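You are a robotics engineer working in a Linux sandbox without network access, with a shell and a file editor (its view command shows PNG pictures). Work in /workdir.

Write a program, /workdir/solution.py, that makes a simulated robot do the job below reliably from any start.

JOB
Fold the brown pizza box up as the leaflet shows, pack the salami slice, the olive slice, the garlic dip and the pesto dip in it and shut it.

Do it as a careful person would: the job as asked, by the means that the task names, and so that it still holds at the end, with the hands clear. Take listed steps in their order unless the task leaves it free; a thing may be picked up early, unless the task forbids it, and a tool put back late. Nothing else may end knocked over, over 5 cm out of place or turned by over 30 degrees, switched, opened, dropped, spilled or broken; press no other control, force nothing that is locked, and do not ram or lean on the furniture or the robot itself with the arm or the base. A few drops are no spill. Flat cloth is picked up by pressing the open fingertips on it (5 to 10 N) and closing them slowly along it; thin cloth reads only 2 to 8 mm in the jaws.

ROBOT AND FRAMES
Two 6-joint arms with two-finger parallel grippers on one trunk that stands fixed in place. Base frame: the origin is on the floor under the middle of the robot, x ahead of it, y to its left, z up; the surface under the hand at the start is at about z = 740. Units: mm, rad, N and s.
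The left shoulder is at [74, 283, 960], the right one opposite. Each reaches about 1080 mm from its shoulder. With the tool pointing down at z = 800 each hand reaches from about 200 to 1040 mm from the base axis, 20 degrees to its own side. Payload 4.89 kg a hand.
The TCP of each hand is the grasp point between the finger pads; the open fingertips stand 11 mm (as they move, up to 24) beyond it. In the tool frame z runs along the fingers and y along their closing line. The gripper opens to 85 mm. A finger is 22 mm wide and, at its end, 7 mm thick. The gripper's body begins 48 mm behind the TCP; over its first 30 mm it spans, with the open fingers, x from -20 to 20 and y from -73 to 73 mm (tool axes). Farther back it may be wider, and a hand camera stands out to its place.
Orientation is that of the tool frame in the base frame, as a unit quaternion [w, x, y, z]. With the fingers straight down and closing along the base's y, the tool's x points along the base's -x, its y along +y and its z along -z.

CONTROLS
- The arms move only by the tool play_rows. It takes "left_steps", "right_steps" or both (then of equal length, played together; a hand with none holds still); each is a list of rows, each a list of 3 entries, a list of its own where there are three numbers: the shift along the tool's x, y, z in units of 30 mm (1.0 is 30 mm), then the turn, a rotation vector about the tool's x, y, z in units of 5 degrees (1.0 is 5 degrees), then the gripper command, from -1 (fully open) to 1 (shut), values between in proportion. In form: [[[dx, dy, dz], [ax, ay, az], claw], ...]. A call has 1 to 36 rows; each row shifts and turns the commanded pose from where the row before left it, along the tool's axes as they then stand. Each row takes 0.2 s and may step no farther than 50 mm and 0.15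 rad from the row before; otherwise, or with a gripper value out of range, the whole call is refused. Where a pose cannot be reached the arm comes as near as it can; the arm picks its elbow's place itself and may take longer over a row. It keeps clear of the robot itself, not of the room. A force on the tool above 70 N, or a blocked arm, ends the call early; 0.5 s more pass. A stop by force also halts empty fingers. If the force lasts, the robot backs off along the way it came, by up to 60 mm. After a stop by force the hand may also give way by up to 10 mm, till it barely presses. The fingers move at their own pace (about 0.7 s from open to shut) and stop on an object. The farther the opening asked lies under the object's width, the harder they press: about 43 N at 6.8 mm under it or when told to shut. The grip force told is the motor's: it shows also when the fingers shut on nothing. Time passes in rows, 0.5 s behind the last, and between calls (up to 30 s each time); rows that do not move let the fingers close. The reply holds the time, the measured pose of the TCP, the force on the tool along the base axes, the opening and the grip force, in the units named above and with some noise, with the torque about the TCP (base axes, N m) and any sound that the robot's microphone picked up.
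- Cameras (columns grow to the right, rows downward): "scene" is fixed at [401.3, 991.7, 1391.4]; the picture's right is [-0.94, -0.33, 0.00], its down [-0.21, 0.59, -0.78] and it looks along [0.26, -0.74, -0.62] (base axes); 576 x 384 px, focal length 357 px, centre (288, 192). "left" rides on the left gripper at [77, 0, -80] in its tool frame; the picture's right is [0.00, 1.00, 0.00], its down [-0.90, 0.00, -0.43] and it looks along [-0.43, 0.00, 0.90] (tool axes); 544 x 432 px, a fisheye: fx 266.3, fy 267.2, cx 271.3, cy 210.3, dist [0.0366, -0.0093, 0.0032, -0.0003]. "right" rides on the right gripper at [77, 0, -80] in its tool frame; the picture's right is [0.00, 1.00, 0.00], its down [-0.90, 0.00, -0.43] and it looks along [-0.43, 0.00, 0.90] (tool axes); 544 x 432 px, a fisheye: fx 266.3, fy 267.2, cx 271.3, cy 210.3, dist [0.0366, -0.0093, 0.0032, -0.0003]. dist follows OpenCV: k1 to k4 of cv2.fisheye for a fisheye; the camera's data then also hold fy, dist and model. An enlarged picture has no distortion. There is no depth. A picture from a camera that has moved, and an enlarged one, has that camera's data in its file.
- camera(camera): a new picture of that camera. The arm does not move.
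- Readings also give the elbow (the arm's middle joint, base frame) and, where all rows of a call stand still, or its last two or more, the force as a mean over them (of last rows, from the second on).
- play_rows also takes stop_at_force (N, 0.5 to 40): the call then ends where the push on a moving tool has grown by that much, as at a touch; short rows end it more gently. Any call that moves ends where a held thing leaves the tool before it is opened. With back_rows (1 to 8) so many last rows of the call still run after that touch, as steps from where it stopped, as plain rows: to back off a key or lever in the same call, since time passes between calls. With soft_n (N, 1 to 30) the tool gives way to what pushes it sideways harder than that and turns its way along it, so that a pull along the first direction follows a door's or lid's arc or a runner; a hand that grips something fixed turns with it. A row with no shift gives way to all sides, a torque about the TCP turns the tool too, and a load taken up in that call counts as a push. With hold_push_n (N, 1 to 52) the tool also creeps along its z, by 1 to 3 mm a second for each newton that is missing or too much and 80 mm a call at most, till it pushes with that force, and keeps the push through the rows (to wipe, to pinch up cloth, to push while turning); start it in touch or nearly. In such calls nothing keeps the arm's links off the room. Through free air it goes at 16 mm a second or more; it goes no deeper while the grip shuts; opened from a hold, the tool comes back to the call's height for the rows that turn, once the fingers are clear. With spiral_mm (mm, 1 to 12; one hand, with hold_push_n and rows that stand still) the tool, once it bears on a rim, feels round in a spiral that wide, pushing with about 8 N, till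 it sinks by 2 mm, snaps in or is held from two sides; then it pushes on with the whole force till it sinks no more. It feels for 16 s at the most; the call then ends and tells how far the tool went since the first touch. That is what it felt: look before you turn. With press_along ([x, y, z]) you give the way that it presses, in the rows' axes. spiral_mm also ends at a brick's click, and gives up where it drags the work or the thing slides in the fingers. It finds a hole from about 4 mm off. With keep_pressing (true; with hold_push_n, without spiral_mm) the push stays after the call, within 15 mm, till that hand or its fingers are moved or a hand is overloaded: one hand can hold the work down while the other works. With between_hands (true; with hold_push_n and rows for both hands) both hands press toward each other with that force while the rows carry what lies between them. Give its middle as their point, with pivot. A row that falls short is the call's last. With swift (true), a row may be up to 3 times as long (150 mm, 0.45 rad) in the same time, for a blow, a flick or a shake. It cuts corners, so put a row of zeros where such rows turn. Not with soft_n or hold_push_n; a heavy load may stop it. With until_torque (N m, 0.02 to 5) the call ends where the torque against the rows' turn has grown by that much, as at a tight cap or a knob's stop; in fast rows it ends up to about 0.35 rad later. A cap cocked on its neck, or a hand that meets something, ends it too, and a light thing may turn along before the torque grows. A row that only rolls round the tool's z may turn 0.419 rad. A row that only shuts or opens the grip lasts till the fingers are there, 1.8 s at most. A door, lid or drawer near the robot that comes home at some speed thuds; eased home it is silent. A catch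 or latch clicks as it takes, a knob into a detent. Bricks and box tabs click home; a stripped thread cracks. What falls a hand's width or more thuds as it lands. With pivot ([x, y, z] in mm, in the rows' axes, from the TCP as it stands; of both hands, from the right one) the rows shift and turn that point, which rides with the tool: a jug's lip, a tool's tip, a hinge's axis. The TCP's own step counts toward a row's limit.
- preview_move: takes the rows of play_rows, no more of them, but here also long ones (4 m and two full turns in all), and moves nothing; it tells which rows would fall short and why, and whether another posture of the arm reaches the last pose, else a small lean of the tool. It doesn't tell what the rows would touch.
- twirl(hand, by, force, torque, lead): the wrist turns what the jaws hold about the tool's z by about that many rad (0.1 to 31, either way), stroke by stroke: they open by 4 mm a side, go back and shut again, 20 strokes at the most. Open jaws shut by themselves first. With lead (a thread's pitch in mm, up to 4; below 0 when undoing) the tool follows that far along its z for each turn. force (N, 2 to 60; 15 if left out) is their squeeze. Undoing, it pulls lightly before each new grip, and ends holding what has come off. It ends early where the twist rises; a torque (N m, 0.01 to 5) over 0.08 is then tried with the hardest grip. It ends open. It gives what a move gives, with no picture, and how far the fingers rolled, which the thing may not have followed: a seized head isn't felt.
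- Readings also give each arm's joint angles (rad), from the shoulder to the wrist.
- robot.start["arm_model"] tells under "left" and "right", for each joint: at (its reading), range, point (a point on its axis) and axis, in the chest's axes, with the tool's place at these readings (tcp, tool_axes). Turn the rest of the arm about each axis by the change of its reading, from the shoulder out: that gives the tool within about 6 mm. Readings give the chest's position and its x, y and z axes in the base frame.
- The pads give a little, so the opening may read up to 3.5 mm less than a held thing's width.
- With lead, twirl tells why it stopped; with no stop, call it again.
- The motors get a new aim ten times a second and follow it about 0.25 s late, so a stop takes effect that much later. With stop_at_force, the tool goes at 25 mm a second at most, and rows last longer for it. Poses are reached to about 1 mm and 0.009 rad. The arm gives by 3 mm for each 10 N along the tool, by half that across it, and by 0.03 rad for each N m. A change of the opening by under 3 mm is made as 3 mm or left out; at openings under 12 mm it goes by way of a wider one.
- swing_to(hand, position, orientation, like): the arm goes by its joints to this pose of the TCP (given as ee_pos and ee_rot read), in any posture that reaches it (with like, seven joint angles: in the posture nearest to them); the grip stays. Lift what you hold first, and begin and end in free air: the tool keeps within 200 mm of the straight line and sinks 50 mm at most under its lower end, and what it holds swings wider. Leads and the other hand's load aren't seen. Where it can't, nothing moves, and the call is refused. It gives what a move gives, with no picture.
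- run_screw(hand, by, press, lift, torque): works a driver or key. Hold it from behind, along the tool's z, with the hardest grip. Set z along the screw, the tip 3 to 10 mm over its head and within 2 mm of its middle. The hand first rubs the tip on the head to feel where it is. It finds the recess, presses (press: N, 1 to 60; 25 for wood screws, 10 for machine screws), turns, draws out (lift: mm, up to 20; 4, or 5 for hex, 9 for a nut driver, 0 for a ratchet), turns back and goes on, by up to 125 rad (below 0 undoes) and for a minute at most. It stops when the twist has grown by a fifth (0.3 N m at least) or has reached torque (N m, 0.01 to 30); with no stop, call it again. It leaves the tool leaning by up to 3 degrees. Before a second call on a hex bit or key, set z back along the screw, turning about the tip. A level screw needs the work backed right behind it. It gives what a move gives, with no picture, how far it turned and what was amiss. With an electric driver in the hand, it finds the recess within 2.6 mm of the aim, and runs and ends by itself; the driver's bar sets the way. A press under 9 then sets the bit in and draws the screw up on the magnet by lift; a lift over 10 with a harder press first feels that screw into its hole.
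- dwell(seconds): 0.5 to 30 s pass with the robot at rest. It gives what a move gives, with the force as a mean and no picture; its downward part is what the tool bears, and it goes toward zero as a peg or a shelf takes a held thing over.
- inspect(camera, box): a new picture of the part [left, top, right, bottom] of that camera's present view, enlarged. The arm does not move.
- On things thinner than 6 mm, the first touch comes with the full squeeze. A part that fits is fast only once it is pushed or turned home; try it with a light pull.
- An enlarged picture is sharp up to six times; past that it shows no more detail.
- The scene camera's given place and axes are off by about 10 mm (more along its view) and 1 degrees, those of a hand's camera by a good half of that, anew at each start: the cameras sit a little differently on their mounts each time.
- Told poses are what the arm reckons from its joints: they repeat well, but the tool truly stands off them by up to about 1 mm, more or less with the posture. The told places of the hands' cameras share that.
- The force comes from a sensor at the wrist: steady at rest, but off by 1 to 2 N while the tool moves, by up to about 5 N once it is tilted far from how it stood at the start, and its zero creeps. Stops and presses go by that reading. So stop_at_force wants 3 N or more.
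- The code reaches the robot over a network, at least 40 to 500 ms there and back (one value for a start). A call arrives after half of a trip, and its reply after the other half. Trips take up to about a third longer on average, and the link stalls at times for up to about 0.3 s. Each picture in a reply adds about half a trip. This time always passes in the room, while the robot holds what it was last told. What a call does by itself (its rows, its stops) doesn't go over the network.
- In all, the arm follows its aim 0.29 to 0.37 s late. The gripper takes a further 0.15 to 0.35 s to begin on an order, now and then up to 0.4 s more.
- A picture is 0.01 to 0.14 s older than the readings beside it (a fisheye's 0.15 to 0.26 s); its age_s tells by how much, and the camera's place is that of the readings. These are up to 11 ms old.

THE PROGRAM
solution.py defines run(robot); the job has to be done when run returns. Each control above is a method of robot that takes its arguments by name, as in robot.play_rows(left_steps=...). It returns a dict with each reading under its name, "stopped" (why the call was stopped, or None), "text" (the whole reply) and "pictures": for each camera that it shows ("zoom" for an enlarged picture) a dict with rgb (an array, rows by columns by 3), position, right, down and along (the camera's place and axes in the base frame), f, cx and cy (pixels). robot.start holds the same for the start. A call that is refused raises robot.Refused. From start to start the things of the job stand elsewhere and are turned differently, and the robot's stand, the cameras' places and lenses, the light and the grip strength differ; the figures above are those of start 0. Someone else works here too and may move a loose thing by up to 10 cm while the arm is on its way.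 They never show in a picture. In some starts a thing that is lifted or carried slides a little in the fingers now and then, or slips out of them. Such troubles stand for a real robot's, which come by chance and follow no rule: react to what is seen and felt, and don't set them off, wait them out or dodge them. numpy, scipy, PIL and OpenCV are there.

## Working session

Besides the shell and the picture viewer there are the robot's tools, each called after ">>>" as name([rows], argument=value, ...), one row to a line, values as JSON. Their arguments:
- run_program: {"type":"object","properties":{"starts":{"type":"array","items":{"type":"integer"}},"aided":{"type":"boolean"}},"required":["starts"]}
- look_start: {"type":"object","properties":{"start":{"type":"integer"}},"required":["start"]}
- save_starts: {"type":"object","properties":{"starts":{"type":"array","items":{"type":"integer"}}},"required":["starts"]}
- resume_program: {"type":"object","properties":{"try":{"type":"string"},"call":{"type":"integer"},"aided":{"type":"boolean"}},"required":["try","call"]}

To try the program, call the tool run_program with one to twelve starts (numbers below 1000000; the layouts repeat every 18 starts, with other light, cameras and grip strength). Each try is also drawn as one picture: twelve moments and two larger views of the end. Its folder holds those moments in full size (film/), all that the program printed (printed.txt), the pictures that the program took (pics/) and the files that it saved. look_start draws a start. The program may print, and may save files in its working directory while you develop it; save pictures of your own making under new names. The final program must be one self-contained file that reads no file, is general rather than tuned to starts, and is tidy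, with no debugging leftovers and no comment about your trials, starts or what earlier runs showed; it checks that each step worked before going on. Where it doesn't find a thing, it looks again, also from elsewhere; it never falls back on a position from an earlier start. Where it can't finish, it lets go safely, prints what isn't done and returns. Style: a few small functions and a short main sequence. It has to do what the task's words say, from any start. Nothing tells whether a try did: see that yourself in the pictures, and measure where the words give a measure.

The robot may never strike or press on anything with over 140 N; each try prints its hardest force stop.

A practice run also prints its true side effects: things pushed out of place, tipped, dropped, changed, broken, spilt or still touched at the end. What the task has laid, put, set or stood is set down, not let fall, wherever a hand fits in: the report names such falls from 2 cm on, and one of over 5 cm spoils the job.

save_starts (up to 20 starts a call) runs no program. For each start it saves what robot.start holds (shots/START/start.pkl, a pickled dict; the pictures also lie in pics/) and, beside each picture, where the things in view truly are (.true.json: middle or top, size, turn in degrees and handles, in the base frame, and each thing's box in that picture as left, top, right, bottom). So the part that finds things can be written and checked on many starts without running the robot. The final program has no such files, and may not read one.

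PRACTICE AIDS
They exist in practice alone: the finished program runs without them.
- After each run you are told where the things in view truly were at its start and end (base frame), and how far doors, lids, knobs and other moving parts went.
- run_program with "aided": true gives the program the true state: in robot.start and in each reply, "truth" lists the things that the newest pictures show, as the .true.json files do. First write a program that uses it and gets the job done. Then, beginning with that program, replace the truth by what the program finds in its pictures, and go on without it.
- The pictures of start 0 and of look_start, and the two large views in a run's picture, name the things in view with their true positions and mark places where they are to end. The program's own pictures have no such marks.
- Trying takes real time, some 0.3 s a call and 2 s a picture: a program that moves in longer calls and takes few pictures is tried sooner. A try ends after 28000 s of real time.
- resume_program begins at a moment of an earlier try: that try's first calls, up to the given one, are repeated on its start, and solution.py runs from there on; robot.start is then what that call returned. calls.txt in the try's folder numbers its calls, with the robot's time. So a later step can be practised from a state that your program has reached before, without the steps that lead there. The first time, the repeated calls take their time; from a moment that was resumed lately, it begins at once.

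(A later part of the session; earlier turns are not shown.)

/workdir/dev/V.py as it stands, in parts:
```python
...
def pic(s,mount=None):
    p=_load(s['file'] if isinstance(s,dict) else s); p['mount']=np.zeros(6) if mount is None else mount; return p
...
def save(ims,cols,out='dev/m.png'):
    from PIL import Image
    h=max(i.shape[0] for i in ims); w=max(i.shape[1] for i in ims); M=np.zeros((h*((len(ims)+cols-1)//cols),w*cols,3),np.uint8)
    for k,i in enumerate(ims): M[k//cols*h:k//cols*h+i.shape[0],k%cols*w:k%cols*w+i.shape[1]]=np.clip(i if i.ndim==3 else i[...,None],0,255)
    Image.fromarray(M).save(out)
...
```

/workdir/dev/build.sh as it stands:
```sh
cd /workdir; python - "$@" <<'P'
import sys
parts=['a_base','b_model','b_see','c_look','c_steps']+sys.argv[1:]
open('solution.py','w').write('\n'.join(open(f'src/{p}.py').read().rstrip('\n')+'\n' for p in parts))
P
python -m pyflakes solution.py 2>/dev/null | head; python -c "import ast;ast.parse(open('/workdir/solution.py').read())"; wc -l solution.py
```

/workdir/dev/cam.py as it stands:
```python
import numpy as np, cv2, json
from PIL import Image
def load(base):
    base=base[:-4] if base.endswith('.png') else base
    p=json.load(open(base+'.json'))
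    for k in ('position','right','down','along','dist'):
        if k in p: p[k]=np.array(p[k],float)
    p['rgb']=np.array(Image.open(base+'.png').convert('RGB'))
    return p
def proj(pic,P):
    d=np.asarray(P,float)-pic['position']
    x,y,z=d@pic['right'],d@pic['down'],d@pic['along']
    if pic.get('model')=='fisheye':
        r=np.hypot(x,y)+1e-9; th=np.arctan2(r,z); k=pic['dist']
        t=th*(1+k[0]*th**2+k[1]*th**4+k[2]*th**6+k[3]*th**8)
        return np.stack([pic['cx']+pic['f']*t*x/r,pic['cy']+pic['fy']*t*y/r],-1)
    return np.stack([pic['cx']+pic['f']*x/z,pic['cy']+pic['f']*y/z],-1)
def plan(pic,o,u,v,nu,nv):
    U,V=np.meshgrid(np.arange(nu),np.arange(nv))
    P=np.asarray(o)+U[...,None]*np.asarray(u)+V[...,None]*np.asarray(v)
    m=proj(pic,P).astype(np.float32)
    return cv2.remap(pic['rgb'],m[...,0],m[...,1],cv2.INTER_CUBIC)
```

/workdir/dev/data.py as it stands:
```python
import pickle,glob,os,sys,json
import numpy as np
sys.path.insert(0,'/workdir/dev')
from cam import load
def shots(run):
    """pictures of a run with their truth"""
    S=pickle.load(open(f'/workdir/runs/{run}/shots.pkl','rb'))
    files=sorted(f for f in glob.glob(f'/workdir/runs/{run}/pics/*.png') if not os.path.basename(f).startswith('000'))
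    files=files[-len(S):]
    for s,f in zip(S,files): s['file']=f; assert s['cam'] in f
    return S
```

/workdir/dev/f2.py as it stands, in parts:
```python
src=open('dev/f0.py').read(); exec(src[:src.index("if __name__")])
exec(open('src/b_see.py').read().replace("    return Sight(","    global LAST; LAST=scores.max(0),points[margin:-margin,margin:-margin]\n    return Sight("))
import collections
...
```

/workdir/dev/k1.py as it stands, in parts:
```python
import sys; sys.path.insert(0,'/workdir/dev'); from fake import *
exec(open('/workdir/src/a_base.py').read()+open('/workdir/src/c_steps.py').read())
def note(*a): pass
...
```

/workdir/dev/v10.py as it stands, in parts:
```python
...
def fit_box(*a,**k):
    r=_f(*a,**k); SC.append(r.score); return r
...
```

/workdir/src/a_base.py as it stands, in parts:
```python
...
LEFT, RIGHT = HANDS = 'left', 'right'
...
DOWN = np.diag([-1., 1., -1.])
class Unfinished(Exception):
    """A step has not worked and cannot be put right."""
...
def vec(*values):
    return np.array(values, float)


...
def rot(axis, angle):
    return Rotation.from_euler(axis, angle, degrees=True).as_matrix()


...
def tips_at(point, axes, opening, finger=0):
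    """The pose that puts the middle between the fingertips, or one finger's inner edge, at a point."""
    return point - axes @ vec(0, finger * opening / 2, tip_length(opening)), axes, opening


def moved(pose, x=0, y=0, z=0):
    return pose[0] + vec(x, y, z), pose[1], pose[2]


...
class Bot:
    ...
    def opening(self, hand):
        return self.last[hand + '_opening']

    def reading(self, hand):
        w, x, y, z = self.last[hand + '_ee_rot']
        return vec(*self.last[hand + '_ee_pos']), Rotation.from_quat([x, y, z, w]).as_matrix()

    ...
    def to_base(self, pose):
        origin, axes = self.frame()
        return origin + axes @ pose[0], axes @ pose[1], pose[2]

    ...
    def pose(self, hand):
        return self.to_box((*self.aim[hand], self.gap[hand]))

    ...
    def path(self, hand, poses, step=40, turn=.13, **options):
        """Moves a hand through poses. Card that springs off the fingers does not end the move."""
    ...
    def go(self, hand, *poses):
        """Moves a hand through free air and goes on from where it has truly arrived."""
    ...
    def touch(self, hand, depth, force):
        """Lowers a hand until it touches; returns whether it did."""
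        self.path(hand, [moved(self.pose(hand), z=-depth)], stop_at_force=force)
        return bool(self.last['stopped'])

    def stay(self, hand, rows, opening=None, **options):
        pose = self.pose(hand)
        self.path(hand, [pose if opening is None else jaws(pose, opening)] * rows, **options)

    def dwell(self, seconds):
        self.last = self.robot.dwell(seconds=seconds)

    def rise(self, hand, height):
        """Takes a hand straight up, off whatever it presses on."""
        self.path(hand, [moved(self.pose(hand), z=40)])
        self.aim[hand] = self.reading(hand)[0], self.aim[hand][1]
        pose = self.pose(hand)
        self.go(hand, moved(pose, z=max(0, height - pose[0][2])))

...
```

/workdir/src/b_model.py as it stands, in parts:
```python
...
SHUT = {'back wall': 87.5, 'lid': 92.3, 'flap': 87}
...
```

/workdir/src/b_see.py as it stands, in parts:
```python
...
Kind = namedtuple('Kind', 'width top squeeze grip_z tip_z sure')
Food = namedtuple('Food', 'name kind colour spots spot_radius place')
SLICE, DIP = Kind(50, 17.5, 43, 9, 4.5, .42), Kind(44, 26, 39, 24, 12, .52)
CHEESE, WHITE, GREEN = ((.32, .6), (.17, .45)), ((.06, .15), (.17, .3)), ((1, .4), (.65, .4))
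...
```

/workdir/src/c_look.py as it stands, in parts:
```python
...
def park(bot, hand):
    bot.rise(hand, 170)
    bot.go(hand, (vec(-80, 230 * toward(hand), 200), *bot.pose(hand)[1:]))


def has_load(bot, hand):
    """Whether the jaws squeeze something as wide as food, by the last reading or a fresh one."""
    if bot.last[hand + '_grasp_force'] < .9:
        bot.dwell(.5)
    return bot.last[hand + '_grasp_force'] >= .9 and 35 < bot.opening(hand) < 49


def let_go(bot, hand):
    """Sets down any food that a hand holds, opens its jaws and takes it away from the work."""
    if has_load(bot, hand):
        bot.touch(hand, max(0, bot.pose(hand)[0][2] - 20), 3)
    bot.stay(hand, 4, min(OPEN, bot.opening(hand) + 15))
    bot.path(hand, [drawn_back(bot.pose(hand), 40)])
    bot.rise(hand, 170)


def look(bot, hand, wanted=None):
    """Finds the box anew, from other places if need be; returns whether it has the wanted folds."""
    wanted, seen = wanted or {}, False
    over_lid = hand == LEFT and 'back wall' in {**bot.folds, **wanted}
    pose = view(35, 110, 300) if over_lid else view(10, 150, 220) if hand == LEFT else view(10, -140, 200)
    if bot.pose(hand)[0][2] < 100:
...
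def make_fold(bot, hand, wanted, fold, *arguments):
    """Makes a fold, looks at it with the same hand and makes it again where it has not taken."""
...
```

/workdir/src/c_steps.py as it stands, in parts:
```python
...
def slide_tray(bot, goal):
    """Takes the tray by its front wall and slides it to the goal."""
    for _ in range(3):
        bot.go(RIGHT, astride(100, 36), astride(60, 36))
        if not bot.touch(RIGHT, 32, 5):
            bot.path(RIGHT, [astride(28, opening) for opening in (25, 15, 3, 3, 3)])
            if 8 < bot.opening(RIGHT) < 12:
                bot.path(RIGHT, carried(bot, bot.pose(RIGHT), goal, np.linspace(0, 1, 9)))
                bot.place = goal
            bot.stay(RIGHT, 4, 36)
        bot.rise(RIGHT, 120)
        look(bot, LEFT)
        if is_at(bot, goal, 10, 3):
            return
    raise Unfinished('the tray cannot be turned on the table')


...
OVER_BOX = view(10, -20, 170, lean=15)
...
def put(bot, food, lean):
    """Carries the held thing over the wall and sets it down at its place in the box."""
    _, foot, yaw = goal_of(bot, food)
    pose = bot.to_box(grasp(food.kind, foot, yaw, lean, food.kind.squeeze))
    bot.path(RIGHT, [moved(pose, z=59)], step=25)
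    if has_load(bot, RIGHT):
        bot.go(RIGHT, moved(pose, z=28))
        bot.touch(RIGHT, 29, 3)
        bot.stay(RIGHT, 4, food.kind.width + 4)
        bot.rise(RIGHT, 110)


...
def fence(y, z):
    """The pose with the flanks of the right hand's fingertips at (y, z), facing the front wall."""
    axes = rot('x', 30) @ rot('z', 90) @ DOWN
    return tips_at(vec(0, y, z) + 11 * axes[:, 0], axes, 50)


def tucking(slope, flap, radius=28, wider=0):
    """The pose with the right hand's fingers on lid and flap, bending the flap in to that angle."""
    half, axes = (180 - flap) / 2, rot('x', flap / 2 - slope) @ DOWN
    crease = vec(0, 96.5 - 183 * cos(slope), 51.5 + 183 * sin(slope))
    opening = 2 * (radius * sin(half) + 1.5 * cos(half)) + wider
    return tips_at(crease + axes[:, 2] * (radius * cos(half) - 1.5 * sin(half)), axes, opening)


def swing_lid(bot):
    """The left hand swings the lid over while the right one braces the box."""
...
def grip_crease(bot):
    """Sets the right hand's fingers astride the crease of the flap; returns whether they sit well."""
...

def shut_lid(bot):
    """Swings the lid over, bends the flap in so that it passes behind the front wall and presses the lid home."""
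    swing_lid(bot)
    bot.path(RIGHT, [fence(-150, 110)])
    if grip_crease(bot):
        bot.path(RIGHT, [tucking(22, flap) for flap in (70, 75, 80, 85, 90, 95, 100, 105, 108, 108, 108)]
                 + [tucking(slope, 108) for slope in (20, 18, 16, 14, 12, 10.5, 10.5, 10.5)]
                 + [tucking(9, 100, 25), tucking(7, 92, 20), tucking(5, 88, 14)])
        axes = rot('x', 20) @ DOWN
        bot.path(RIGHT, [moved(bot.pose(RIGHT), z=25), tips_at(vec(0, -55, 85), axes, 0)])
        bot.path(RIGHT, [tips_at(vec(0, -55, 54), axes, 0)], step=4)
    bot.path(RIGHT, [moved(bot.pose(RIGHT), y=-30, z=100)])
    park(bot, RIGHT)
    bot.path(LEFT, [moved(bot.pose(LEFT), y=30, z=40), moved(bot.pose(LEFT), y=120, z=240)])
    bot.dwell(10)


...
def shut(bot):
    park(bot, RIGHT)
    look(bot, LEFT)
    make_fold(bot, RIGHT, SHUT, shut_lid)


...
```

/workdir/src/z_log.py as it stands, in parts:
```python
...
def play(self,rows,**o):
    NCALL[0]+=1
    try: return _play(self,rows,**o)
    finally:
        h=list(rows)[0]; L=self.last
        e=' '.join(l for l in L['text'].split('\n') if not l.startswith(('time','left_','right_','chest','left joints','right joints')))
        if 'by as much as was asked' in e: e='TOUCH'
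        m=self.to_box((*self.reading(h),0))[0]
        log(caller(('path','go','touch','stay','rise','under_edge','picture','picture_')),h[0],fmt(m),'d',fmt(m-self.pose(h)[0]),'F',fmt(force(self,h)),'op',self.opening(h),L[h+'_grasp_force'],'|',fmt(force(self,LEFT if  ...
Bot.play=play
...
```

```bash
cd /workdir; ls runs/054_start19/pics | tail -42 | tr '\n' ' '; sed -n 176,186p runs/054_start19/calls.txt | cut -c1-400; cat runs/054_start19/printed.txt | head
```

```text
217_right.json 217_right.png 226_right.json 226_right.png 229_right.json 229_right.png 233_right.json 233_right.png 235_right.json 235_right.png 237_right.json 237_right.png 251_right.json 251_right.png 253_right.json 253_right.png 257_right.json 257_right.png 259_right.json 259_right.png 261_right.json 261_right.png 274_right.json 274_right.png 276_right.json 276_right.png 280_right.json 280_right.png 282_right.json 282_right.png 284_right.json 284_right.png 297_right.json 297_right.png 299_right.json 299_right.png 303_right.json 303_right.png 308_left.json 308_left.png 329_right.json 329_right.png 176 576.4 s camera
177 577.8 s play_rows
178 579.8 s play_rows
179 582.1 s play_rows
180 583.1 s play_rows
181 584.6 s play_rows
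182 587.6 s play_rows
183 588.8 s dwell
184 590.3 s play_rows
185 590.5 s camera
186 592.1 s play_rows
```

```bash
cd /workdir; for d in runs/045_start1 runs/045_start14 runs/048_start11 runs/048_start13 runs/048_start16 runs/048_start2 runs/048_start28 runs/048_start35 runs/048_start5 runs/048_start7 runs/048_start9; do echo "$(basename $d): "; grep -E "take|pack_one|put" $d/log.txt | cut -c1-170 | sed -E 's/ d \([^)]*\)//; s/\| \([^)]*\)//' | awk '{print}' | sed -n 2,7p; done 2>/dev/null | head -60; grep -n "45.5" -r old/src_ctx5 | head
```

```text
045_start1: 
180 take r (-126.3 -277.5 65.1) F (0.2 0.3 0.9) op 66.0  
182 take r (-126.1 -277.9 35.4) F (-0.1 0.1 1.2) op 66.0  
183 take r (-125.9 -278.8 35.1) F (-0.3 -0.8 2.4) op 46.0  
184 take r (-126.3 -278.1 86.1) F (-0.3 0.4 -0.1) op 46.0  
186 pack_one r (-30.7 -34.9 86.3) F (-0.2 -0.2 -0.3) op 46.0  
189 pack_one r (-31.0 -35.2 33.2) F (-0.6 0.5 0.1) op 46.0  
045_start14: 
174 take r (-9.3 -335.8 65.2) F (-0.7 -0.4 1.1) op 66.3  
176 take r (-9.2 -335.8 35.6) F (-0.5 -0.4 1.2) op 66.3  
177 take r (-8.4 -335.7 34.7) F (-0.5 -0.5 1.8) op 46.5  
178 take r (-8.6 -336.5 86.9) F (-0.2 -0.4 0.0) op 45.9  
180 pack_one r (-31.1 -34.7 87.0) F (0.2 -0.8 0.3) op 45.9  
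183 pack_one r (-31.2 -35.5 33.7) F (-0.4 -0.5 0.6) op 45.9  
048_start11: 
185 take r (98.9 -413.7 36.4) F (0.8 -0.9 0.2) op 66.2  
186 take r (99.2 -413.7 35.1) F (0.7 -1.1 1.6) op 45.9  
187 take r (99.3 -414.0 86.5) F (0.6 -0.9 -0.8) op 45.9  
189 pack_one r (-30.9 -34.9 86.6) F (-0.1 -0.6 -1.2) op 45.9  
192 pack_one r (-30.7 -34.8 33.3) F (0.0 -0.5 -1.1) op 45.9  
193 pack_one r (-31.1 -34.9 27.0) F (0.2 -0.3 2.2) op 45.9  stopped in row 1 (right hand): the held thing left the tool; the commanded pos
048_start13: 
185 take r (-23.8 -354.7 36.9) F (0.6 1.2 0.1) op 66.4  
186 take r (-24.7 -355.0 35.2) F (0.2 1.0 2.3) op 46.0  
187 take r (-24.5 -355.5 86.8) F (0.3 0.7 -0.4) op 46.0  
189 pack_one r (-31.9 -35.7 86.1) F (1.0 1.5 -0.8) op 46.0  
192 pack_one r (-32.1 -35.5 33.3) F (-0.1 1.2 0.2) op 46.0  
193 pack_one r (-31.9 -35.5 27.9) F (0.1 0.8 0.8) op 46.0  TOUCH
048_start16: 
177 take r (-31.2 -235.5 36.4) F (-0.1 0.6 0.5) op 66.5  
178 take r (-31.1 -236.4 35.2) F (-0.1 0.6 1.6) op 46.1  
179 take r (-31.7 -236.7 86.3) F (-0.3 0.6 -0.7) op 46.1  
181 pack_one r (-32.0 -35.4 86.4) F (0.0 0.8 -0.1) op 46.1  
184 pack_one r (-31.3 -35.7 33.2) F (0.1 0.4 -0.2) op 46.1  
185 pack_one r (-31.4 -35.5 28.0) F (0.2 0.5 2.5) op 46.1  
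048_start2: 
178 take r (68.2 -418.1 36.5) F (0.1 0.5 0.2) op 65.2  
179 take r (68.2 -418.3 35.1) F (0.0 0.0 1.3) op 46.0  
180 take r (68.4 -418.1 87.1) F (0.4 0.4 -1.1) op 46.0  
182 pack_one r (-30.3 -34.5 86.8) F (0.3 -1.8 -0.8) op 46.0  
185 pack_one r (-30.4 -34.7 33.5) F (0.1 -1.0 0.4) op 46.0  
186 pack_one r (-30.4 -34.8 27.8) F (0.8 -1.4 2.4) op 46.0  
048_start28: 
189 take r (65.1 -313.4 36.2) F (1.0 -0.4 1.1) op 65.1  
190 take r (65.1 -313.7 35.3) F (0.5 -0.6 2.3) op 46.0  
191 take r (65.0 -313.7 86.6) F (-0.0 -0.5 0.5) op 46.0  
193 pack_one r (-31.1 -35.2 86.7) F (-0.6 0.2 0.6) op 46.0  
196 pack_one r (-31.2 -35.4 33.7) F (-0.3 -0.3 1.1) op 46.0  
197 pack_one r (-31.1 -35.4 27.8) F (-0.5 -0.7 3.3) op 46.0  
048_start35: 
195 take r (-139.5 -378.4 36.9) F (-1.5 -0.0 0.7) op 67.2  
196 take r (-139.1 -379.8 35.1) F (-1.1 0.4 2.3) op 46.0  
197 take r (-139.6 -379.4 86.6) F (-0.7 0.3 -0.7) op 46.0  
199 pack_one r (-30.8 -34.5 87.3) F (-0.0 -0.1 0.2) op 46.0  
202 pack_one r (-31.1 -34.7 33.8) F (-0.5 0.3 1.0) op 46.0  
203 pack_one r (-30.9 -34.9 27.7) F (-0.3 0.2 3.0) op 46.0  
048_start5: 
178 take r (53.6 -401.7 37.6) F (-1.2 0.7 -0.5) op 65.1  
179 take r (52.6 -402.1 35.4) F (-1.2 0.5 2.3) op 45.9  
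180 take r (53.4 -402.5 86.6) F (-2.6 0.4 -0.8) op 45.6  
old/src_ctx5/b_truth.py:4:FOODS = (Food('salami slice', 50, 45.5, 9, 4.5, False, (-27, -35)), Food('olive slice', 50, 45.5, 9, 4.5, False, (-27, 38)),
old/src_ctx5/b_truth.py:57:LAY=[(662,275,500),(809,128,650),(755,115,600),(716,199,550),(730,234,550),(804,150,650),(700,134,550),(743,178,600),(774,219,600),(826,96,650),(634,182,500),(745,134,600),(814,304,650),(695,210,550),(681,118,550),(813,68,650),(747,289,550),(636,145,500)]
old/src_ctx5/b_see.py:6:SLICE, DIP = Kind(50, 17.5, 45.5, 9, 4.5, .42), Kind(44, 26, 39, 24, 12, .52)
```

```bash
cd /workdir; python - <<'P'
from PIL import Image
import glob,os
ims=[]
for r in ['054_start19','054_start30','054_start22']:
    fs=sorted(glob.glob(f'runs/{r}/pics/*_right.png'))
    # picture OVER_BOX at the end of packing
    import pickle
    S=pickle.load(open(f'runs/{r}/shots.pkl','rb'))
    idx=[i for i,s in enumerate(S) if s['tag']=='pack'][0]
    fs=[f for f in sorted(glob.glob(f'runs/{r}/pics/*.png')) if not os.path.basename(f).startswith('000')]
    print(r,len(S),len(fs),fs[idx], {k:(v.get('size'),v.get('foot_top_z'),[kk for kk in v if kk not in('name','centre','size','yaw','tilt','foot_top_z','box')]) for k,v in S[idx]['truth'].items() if 'slice' in k})
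    im=Image.open(fs[idx]).crop((130,60,430,300)).resize((600,480),Image.LANCZOS); ims.append(im)
M=Image.new('RGB',(1800,480))
for i,im in enumerate(ims): M.paste(im,(600*i,0))
M.save('dev/m.png')
P
```

```text
054_start19 49 49 runs/054_start19/pics/303_right.png {'salami slice': ([100.0, 50.0, 21.0], [743.0, 764.0], []), 'olive slice': ([100.0, 50.0, 21.0], [743.0, 764.0], [])}
054_start30 51 51 runs/054_start30/pics/316_right.png {'salami slice': ([100.0, 50.0, 21.0], [743.0, 764.0], []), 'olive slice': ([100.0, 50.0, 21.0], [743.0, 764.0], [])}
054_start22 49 49 runs/054_start22/pics/302_right.png {'salami slice': ([100.0, 50.0, 21.0], [743.0, 764.0], []), 'olive slice': ([100.0, 50.0, 21.0], [743.0, 764.0], [])}
```

View /workdir/dev/m.png

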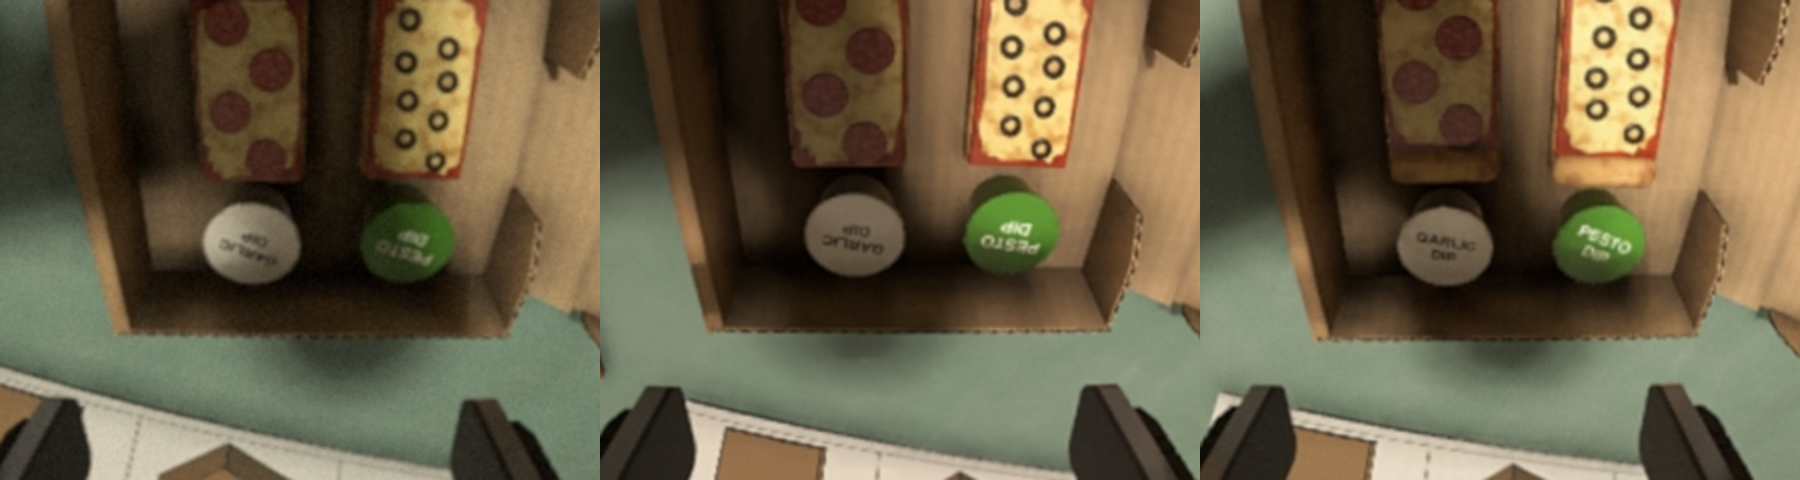

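```bash
cd /workdir; for d in runs/05[2-4]_*; do echo "$(basename $d): $(grep -E ' (FIT|T) ' $d/log.txt | tail -2 | cut -c1-150 | tr '\n' ' ')"; done; awk '$2=="swing_lid"{p=1} p' runs/054_start19/log.txt | cut -c1-200 | head -30
```

```text
052_start18: 13 T open IW=10 LFE=87 LS=83 RFE=83 RS=80 WT=87 22 T rolled FW=90 IW=103 LFE=90 LS=89 RFE=90 RS=88 WT=76 
053_start19: 284 T (764.1 132.2 20.6) FL=90 FW=89 IW=92 LFE=90 LID=88 LW=98 RFE=90 RS=90 RW=93 WT=88 284 FIT flap True 143 err (2.9 1.8 -0.3) dev (1.2 0.2 0.0) [-4, -18, -9, 143, 143, 143] 
053_start22: 165 T (665.2 158.9 17.0) BW=38 FW=89 IW=92 LBE=87 LFE=90 LS=91 RBE=87 RFE=90 RS=90 WT=88 165 FIT flap True 248 err (0.5 -0.2 -0.2) dev (0.3) [137, 134, 120, 248, 248, 247] 
054_start19: 282 T (761.7 134.0 20.8) FL=87 FW=89 IW=92 LFE=90 LID=92 LW=93 RFE=90 RS=91 RW=95 WT=87 282 FIT flap True 154 err (-3.2 -0.0 -0.3) dev (1.8 -0.0 0.0) [-28, -24, -28, 153, 153, 154] 
054_start22: 283 T (665.7 155.1 17.2) FL=87 FW=89 IW=92 LFE=90 LID=92 RFE=90 RS=90 RW=93 WT=87 283 FIT flap True 152 err (-2.5 0.1 0.1) dev (1.5 -0.2 0.0) [-58, -43, -35, 150, 150, 152] 
054_start24: 282 T (660.8 161.1 17.7) FL=87 FW=89 IW=92 LFE=90 LID=92 LW=94 RFE=90 RS=91 RW=94 WT=87 282 FIT flap True 154 err (-1.7 0.3 -0.3) dev (1.0 0.2 0.0) [-32, -22, -11, 154, 154, 154] 
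054_start26: 283 T (715.8 145.1 19.7) FL=87 FW=89 IW=93 LFE=90 LID=92 LW=94 RFE=90 RS=89 RW=94 WT=86 283 FIT flap True 193 err (0.7 1.2 -0.4) dev (1.0 0.2 0.0) [6, 11, 22, 191, 191, 193] 
054_start30: 295 T (765.3 158.6 20.9) FL=87 FW=89 IW=92 LFE=90 LID=93 RFE=90 RS=91 RW=96 WT=88 295 FIT flap True 191 err (-1.8 0.7 0.2) dev (0.9 0.4 0.0) [20, 23, 24, 191, 191, 190] 
054_start33: 305 T (764.3 135.1 21.1) FL=87 FW=89 IW=92 LFE=90 LID=93 LW=93 RFE=90 RS=90 RW=93 WT=88 305 FIT flap True 164 err (-1.1 0.7 -0.5) dev (1.4 0.3 0.0) [6, -24, -11, 158, 158, 164] 
264 swing_lid r (1.0 -130.9 42.7) d (1.0 -0.7 -0.1) F (0.3 0.5 -1.5) op 50.4 0.2 | (-0.5 1.0 -0.2) 
265 swing_lid r (-0.4 -114.1 42.2) d (-0.4 0.0 -0.6) F (-0.7 -0.6 -1.9) op 50.4 0.3 | (-0.4 0.8 -0.1) 
266 swing_lid l (0.1 378.8 98.6) d (0.1 -0.8 0.1) F (-2.0 4.2 1.5) op 50.4 0.0 | (-0.1 1.0 -2.5) 
267 swing_lid l (0.3 105.2 68.6) d (0.3 1.3 1.5) F (-2.9 9.5 4.2) op 50.7 0.3 | (0.3 -2.9 -2.1) 
268 swing_lid l (-0.5 88.0 67.3) d (-0.5 1.1 0.2) F (-1.3 7.2 1.6) op 61.9 1.5 | (-0.2 -3.1 -2.2) 
269 shut_lid r (-0.6 -169.6 122.0) d (-0.6 0.5 -0.8) F (0.0 0.9 -2.7) op 50.4 0.0 | (-1.0 4.5 1.9) 
270 grip_crease r (-0.4 -79.8 187.2) d (-0.4 0.1 -0.6) F (-0.2 0.2 -0.8) op 50.4 0.0 | (-1.0 3.5 2.4) 
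271 grip_crease r (-0.4 -74.7 127.5) d (-0.4 -0.1 -0.0) F (0.1 0.1 0.1) op 47.9 0.4 | (-1.5 3.5 1.1) 
272 shut_lid r (-0.4 -95.8 80.2) d (-0.4 -0.1 0.5) F (-0.8 2.1 -0.1) op 21.3 0.2 | (-1.4 3.3 1.1) 
273 shut_lid r (0.2 -63.7 107.9) d (0.2 -0.3 -0.1) F (-0.1 0.0 -1.8) op 0.0 20.0 | (-1.7 3.5 0.8) 
274 shut_lid r (-0.4 -63.9 76.9) d (-0.4 -0.5 -0.1) F (0.5 0.5 -0.8) op 0.0 19.8 | (-1.7 3.0 0.9) 
275 shut_lid r (-0.5 -93.2 176.4) d (-0.5 0.1 -0.6) F (-0.1 1.1 -1.6) op 0.0 20.4 | (-1.6 2.8 0.7) 
276 park r (-1.0 -93.2 217.0) d (-1.0 0.1 0.0) F (0.0 0.4 -1.6) op 0.0 20.5 | (-2.3 3.4 0.4) 
277 park r (-1.0 -93.2 216.7) d (0.0 0.0 -0.3) F (0.2 0.3 -1.7) op 0.0 20.5 | (-2.2 3.3 0.4) 
278 park r (-79.4 -230.1 200.1) d (0.6 -0.1 0.1) F (0.3 0.8 -1.2) op 0.0 20.9 | (-2.2 3.2 0.7) 
279 shut_lid l (-0.3 206.3 306.7) d (-0.3 -0.6 -0.4) F (-2.0 2.9 0.3) op 60.5 0.1 | (0.2 1.1 -1.4) 
280 dwell (-2.0 2.8 0.2) (-0.2 1.1 -1.4)
281 look r (10.4 -138.9 200.5) d (0.4 1.1 0.5) F (-0.3 -0.8 -0.1) op 85.1 0.1 | (-1.9 2.5 0.2) 
282 T (761.7 134.0 20.8) FL=87 FW=89 IW=92 LFE=90 LID=92 LW=93 RFE=90 RS=91 RW=95 WT=87
282 FIT flap True 154 err (-3.2 -0.0 -0.3) dev (1.8 -0.0 0.0) [-28, -24, -28, 153, 153, 154]
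```

```bash
cd /workdir; python - <<'P'
from PIL import Image
import glob,os
ims=[]
for r in ['054_start19','054_start30','053_start19']:
    fs=[f for f in sorted(glob.glob(f'runs/{r}/pics/*.png')) if not os.path.basename(f).startswith('000')]
    ims.append(Image.open(fs[-1]))
M=Image.new('RGB',(544*3,432))
for i,im in enumerate(ims): M.paste(im,(544*i,0))
M.save('dev/m.png')
P
cat dev/V.py
```

```text
import sys,glob,time; sys.path.insert(0,'/workdir/dev')
from data import *; from mont import mont
from cam import load as _load
for f in ("a_base","b_model","b_see","c_look","c_steps"):
    if os.path.exists(f'/workdir/src/{f}.py'): exec(compile(open(f'/workdir/src/{f}.py').read(),f,'exec'))
RUNS=[os.path.basename(r) for p in ('045','048') for r in sorted(glob.glob(f'/workdir/runs/{p}_*'))]
def pic(s,mount=None):
    p=_load(s['file'] if isinstance(s,dict) else s); p['mount']=np.zeros(6) if mount is None else mount; return p
TN={'left side':'near side','right side':'far side','left front ear':'near front ear','right front ear':'far front ear','left back ear':'near back ear','right back ear':'far back ear','front wall':'front wall','wall top':'wall top','inner wall':'inner wall','back wall':'back wall','lid':'lid','left lid wing':'near wing','right lid wing':'far wing','lid flap':'flap'}
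def tfolds(T): return {TN[k]:t['now'] for k,t in T.items() if k in TN}
def tplace(Ts):
    if isinstance(Ts,dict): Ts=[Ts]
    A=[];P=[]
    for T in Ts:
        M={'':(0,0),'front wall':(0,-96.5),'back wall':(0,96.5),'left side':(-91.5,-0.25),'right side':(91.5,-0.25)}
        if abs(T.get('back wall',{'now':9})['now'])<3: M['lid']=(0,146.5); M['lid flap']=(0,329.5)
        if abs(T.get('front wall',{'now':9})['now'])<3: M['wall top']=(0,-146.5); M['inner wall']=(0,-153.5)
        for k in M:
            if k in T: A.append(M[k]); P.append(T[k].get('pivot',T[k].get('centre'))[:2])
    A=np.array(A,float);P=np.array(P,float)
    if len(A)<3: return None
    a=(A-A.mean(0))@[1,1j]; p=(P-P.mean(0))@[1,1j]; yaw=np.degrees(np.angle((p*a.conj()).sum()))
    return vec(*(P.mean(0)-rot('z',yaw)[:2,:2]@A.mean(0)),yaw)
def draw(p,place,folds,edges=None,k=2):
    im=cv2.resize(p['rgb'],None,fx=k,fy=k,interpolation=cv2.INTER_CUBIC)
    n,pt,px,nr=silhouette(p,place,folds)
    for q in px: cv2.circle(im,tuple(np.int32((q*k+(k-1)/2)*16)),12,(0,0,255),-1,shift=4)
    if edges is not None:
        for q in edges[3]: cv2.circle(im,tuple(np.int32((q*k+(k-1)/2)*16)),12,(255,0,0),-1,shift=4)
    return im
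def save(ims,cols,out='dev/m.png'):
    from PIL import Image
    h=max(i.shape[0] for i in ims); w=max(i.shape[1] for i in ims); M=np.zeros((h*((len(ims)+cols-1)//cols),w*cols,3),np.uint8)
    for k,i in enumerate(ims): M[k//cols*h:k//cols*h+i.shape[0],k%cols*w:k%cols*w+i.shape[1]]=np.clip(i if i.ndim==3 else i[...,None],0,255)
    Image.fromarray(M).save(out)
np.set_printoptions(precision=2,suppress=True,linewidth=170)
```

View /workdir/dev/m.png

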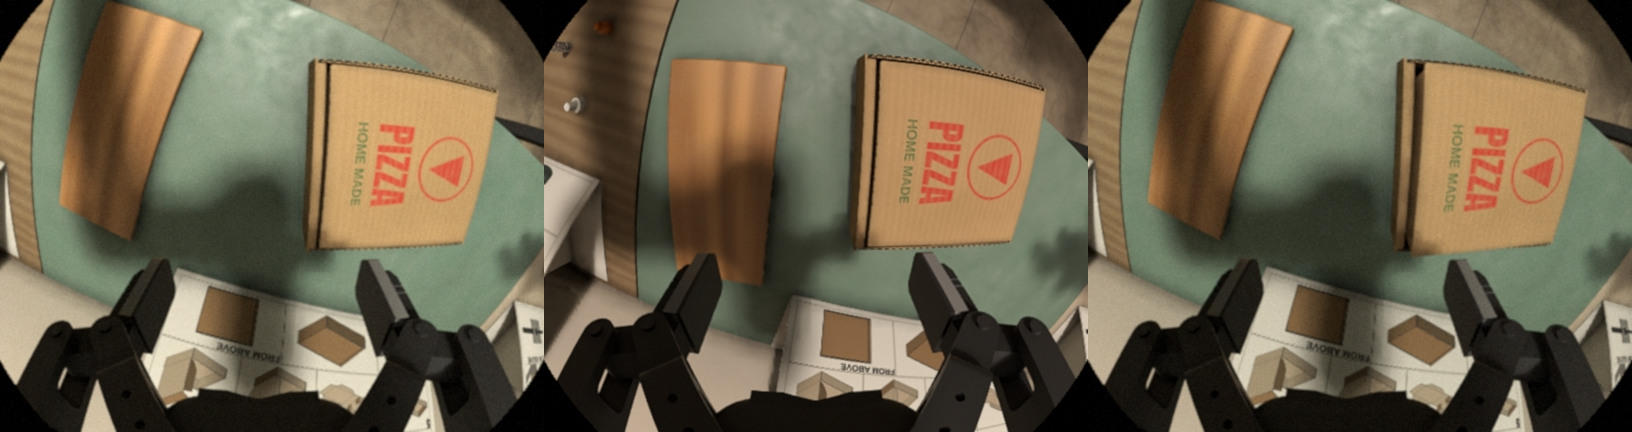

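```bash
cd /workdir; cat dev/data.py; cat > dev/s1.py <<'P'
exec(open('/workdir/dev/V.py').read())
import pickle
for r in ['053_start19','054_start19','054_start22','054_start24','054_start26','054_start30','054_start33']:
    S=pickle.load(open(f'runs/{r}/shots.pkl','rb')); s=S[-1]
    fs=[f for f in sorted(glob.glob(f'runs/{r}/pics/*.png')) if not os.path.basename(f).startswith('000')]
    p=pic(fs[-1],s['mount']); out=[]
    for slope in 0,3,6,10,15:
        f=fit_box([p],s['place'],{**s['folds'],**SHUT,'lid':SHUT['lid']-slope})
        out.append('%d:%d/%.1f'%(slope,f.score,180-f.folds['lid']-f.folds['back wall']))
    print(r,*out)
P
python dev/s1.py; awk '$2=="swing_lid"{p=1} p' runs/053_start19/log.txt | cut -c1-150 | sed -n 9,12p
```

```text
import pickle,glob,os,sys,json
import numpy as np
sys.path.insert(0,'/workdir/dev')
from cam import load
def shots(run):
    """pictures of a run with their truth"""
    S=pickle.load(open(f'/workdir/runs/{run}/shots.pkl','rb'))
    files=sorted(f for f in glob.glob(f'/workdir/runs/{run}/pics/*.png') if not os.path.basename(f).startswith('000'))
    files=files[-len(S):]
    for s,f in zip(S,files): s['file']=f; assert s['cam'] in f
    return S
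053_start19 0:143/-1.2 3:180/3.1 6:188/3.1 10:181/3.1 15:190/3.2
054_start19 0:153/-1.6 3:154/1.2 6:168/2.6 10:113/4.6 15:85/13.1
054_start22 0:150/-1.1 3:155/0.9 6:108/2.0 10:96/7.5 15:89/12.7
054_start24 0:154/-1.0 3:153/1.8 6:161/3.1 10:86/7.9 15:95/13.8
054_start26 0:191/-0.9 3:210/1.9 6:210/1.9 10:208/2.0 15:209/2.1
054_start30 0:191/-1.0 3:220/2.5 6:221/2.5 10:216/2.6 15:204/2.8
054_start33 0:158/-1.4 3:181/2.9 6:181/3.0 10:173/3.1 15:178/3.1
274 shut_lid r (-0.8 -94.8 81.5) d (-0.8 1.0 1.8) F (-0.6 3.9 1.8) op 22.1 1.4 | (-2.0 3.3 0.4) 
275 shut_lid r (-1.5 -63.2 108.5) d (-1.5 0.2 0.5) F (-0.0 0.4 -1.6) op 0.0 19.2 | (-1.8 3.1 0.9) 
276 shut_lid r (-1.3 -64.9 84.2) d (-1.3 -1.5 7.2) F (-3.2 -2.5 9.9) op 0.0 19.2 | (-1.8 3.1 0.7) 
277 shut_lid r (-1.4 -93.7 176.6) d (-1.4 -0.3 -0.4) F (-0.3 1.4 -2.2) op 0.0 19.2 | (-1.8 3.0 1.6) 
```

```bash
cd /workdir; cp -r src old/src_ctx6; python - <<'P'
import re
def sub(path,a,b):
    s=open(path).read(); assert s.count(a)==1,(path,a,s.count(a)); open(path,'w').write(s.replace(a,b))
sub('src/b_see.py','Kind(50, 17.5, 43, 9','Kind(50, 17.5, 45.5, 9')
sub('src/c_look.py','''def has_load(bot, hand):
    """Whether the jaws squeeze something as wide as food, by the last reading or a fresh one."""
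    if bot.last[hand + '_grasp_force'] < .9:
        bot.dwell(.5)
    return bot.last[hand + '_grasp_force'] >= .9 and 35 < bot.opening(hand) < 49


def let_go(bot, hand):
    """Sets down any food that a hand holds, opens its jaws and takes it away from the work."""
    if has_load(bot, hand):
        bot.touch(hand, max(0, bot.pose(hand)[0][2] - 20), 3)
''','''def has_load(bot, hand):
    """Whether the jaws press on something; soft food pushes back little more than the reading wavers."""
    for _ in range(3):
        if bot.last[hand + '_grasp_force'] > .7:
            return True
        bot.dwell(.5)
    return False


def set_down(bot, hand, level):
    """Lowers a hand to a level, or until what it holds is borne; a first touch high above it is tried again."""
    for _ in range(2):
        if bot.pose(hand)[0][2] > level + 8:
            bot.touch(hand, bot.pose(hand)[0][2] - level, 3)


def let_go(bot, hand):
    """Sets down any food that a hand may hold, opens its jaws and takes it away from the work."""
    if hand == RIGHT and bot.gap[hand] in (SLICE.squeeze, DIP.squeeze):
        set_down(bot, hand, 22)
''')
sub('src/c_steps.py','''    if has_load(bot, RIGHT):
        bot.go(RIGHT, moved(pose, z=28))
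        bot.touch(RIGHT, 29, 3)
        bot.stay(RIGHT, 4, food.kind.width + 4)
        bot.rise(RIGHT, 110)
''','''    set_down(bot, RIGHT, pose[0][2] - 1)
    bot.stay(RIGHT, 4, food.kind.width + 4)
    bot.rise(RIGHT, 110)
''')
sub('src/c_steps.py','''def shut_lid(bot):
    """Swings the lid over, bends the flap in so that it passes behind the front wall and presses the lid home."""
    swing_lid(bot)
    bot.path(RIGHT, [fence(-150, 110)])
    if grip_crease(bot):
        bot.path(RIGHT, [tucking(22, flap) for flap in (70, 75, 80, 85, 90, 95, 100, 105, 108, 108, 108)]
                 + [tucking(slope, 108) for slope in (20, 18, 16, 14, 12, 10.5, 10.5, 10.5)]
                 + [tucking(9, 100, 25), tucking(7, 92, 20), tucking(5, 88, 14)])
        axes = rot('x', 20) @ DOWN
        bot.path(RIGHT, [moved(bot.pose(RIGHT), z=25), tips_at(vec(0, -55, 85), axes, 0)])
        bot.path(RIGHT, [tips_at(vec(0, -55, 54), axes, 0)], step=4)
    bot.path(RIGHT, [moved(bot.pose(RIGHT), y=-30, z=100)])
    park(bot, RIGHT)
    bot.path(LEFT, [moved(bot.pose(LEFT), y=30, z=40), moved(bot.pose(LEFT), y=120, z=240)])
    bot.dwell(10)
''','''def tuck_flap(bot):
    """Bends the flap in, so that it passes behind the front wall; returns whether the lid then goes right down."""
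    bot.path(RIGHT, [tucking(22, flap) for flap in (70, 75, 80, 85, 90, 95, 100, 105, 108, 108, 108)]
             + [tucking(slope, 108) for slope in (20, 18, 16, 14, 12, 10.5, 10.5, 10.5)]
             + [tucking(9, 100, 25), tucking(7, 92, 20), tucking(5, 88, 14)])
    home = tips_at(vec(0, -55, 54), rot('x', 20) @ DOWN, 0)
    bot.path(RIGHT, [moved(bot.pose(RIGHT), z=25), moved(home, z=31)])
    bot.touch(RIGHT, 31, 20)
    return bot.reading(RIGHT)[0][2] < bot.to_base(home)[0][2] + 4


def shut_lid(bot):
    """Shuts the lid and takes both hands off it; returns whether it went right down."""
    swing_lid(bot)
    bot.path(RIGHT, [fence(-150, 110)])
    is_down = grip_crease(bot) and tuck_flap(bot)
    bot.path(RIGHT, [moved(bot.pose(RIGHT), y=-30, z=100)])
    park(bot, RIGHT)
    bot.path(LEFT, [moved(bot.pose(LEFT), y=30, z=40), moved(bot.pose(LEFT), y=120, z=240)])
    bot.dwell(10)
    return is_down
''')
sub('src/c_steps.py','''    make_fold(bot, RIGHT, SHUT, shut_lid)
''','''    for _ in range(3):
        is_down = shut_lid(bot)
        if look(bot, RIGHT, SHUT) and is_down:
            return
    raise Unfinished('the lid will not stay shut')
''')
P
grep -n "w0 + (w1 - w0)" src/a_base.py; bash dev/build.sh z_log
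```

```text
119:                gap = float(np.clip(w0 + (w1 - w0) * i / n, 0, OPEN))
1171 solution.py
```

```bash
cd /workdir; sed -i 's/if hand == RIGHT and bot.gap\[hand\] in (SLICE.squeeze, DIP.squeeze):/if hand == RIGHT and DIP.squeeze <= bot.gap[hand] <= SLICE.squeeze:/' src/c_look.py; sed -i "s/'under_edge','picture','picture_')/'under_edge','picture','picture_','set_down')/" src/z_log.py; bash dev/build.sh z_log; cat dev/ls.py
```

```text
1171 solution.py
"""short digest of logs: python dev/ls.py 053"""
import sys,glob,re,os
import numpy as np
for r in sorted(glob.glob(f'/workdir/runs/{sys.argv[1]}_*')):
    if not os.path.exists(r+'/log.txt'): continue
    L=open(r+'/log.txt').read().split('\n'); out=[]; errs=[]
    num=lambda l,key:[float(x) for x in re.search(key+r' \(([^)]*)\)',l)[1].split()]
    for l in L:
        w=l.split()
        if len(w)<2: continue
        if w[1]=='FIT':
            e=num(l,'err'); d=num(l,'dev'); sc=int(re.search(r'(True|False) (-?\d+)',l)[2])
            if not np.isnan(e[0]): errs.append(e)
            if 'False' in l or sc<130 or np.abs(e[:2]).max()>3 or (d and np.abs(d).max()>9): out.append(l)
        elif w[1]=='CAL':
            if 'False' in l: out.append(l)
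        elif w[1]=='FOOD':
            sc=float(w[5]); 
            if sc<{'look_closely':0}.get(w[2],.5): out.append(l)
        elif 'stopped' in l and 'held thing left' not in l or w[1] in('let_go','pull_closer'): out.append(l)
    cnt=lambda k:sum(1 for l in L if l.split()[1:2]==[k])
    seat=[round(float(l.split(')')[0].split()[-1]),1) for l in L if ' seat_front ' in l][2::5]
    print(os.path.basename(r),'calls',L[-2].split()[0],'fits',cnt('FIT'),'maxerr',np.abs(errs).max(0) if errs else '','drags',cnt('drag')//5,'crease',cnt('crease_wall_top'),'pinch',cnt('pinch_front'),'crease-grip',cnt('grip_crease'),open(r+'/printed.txt').read()[:300])
    for l in out[:int(sys.argv[2]) if len(sys.argv)>2 else 6]: print('    ',l[:170])
```

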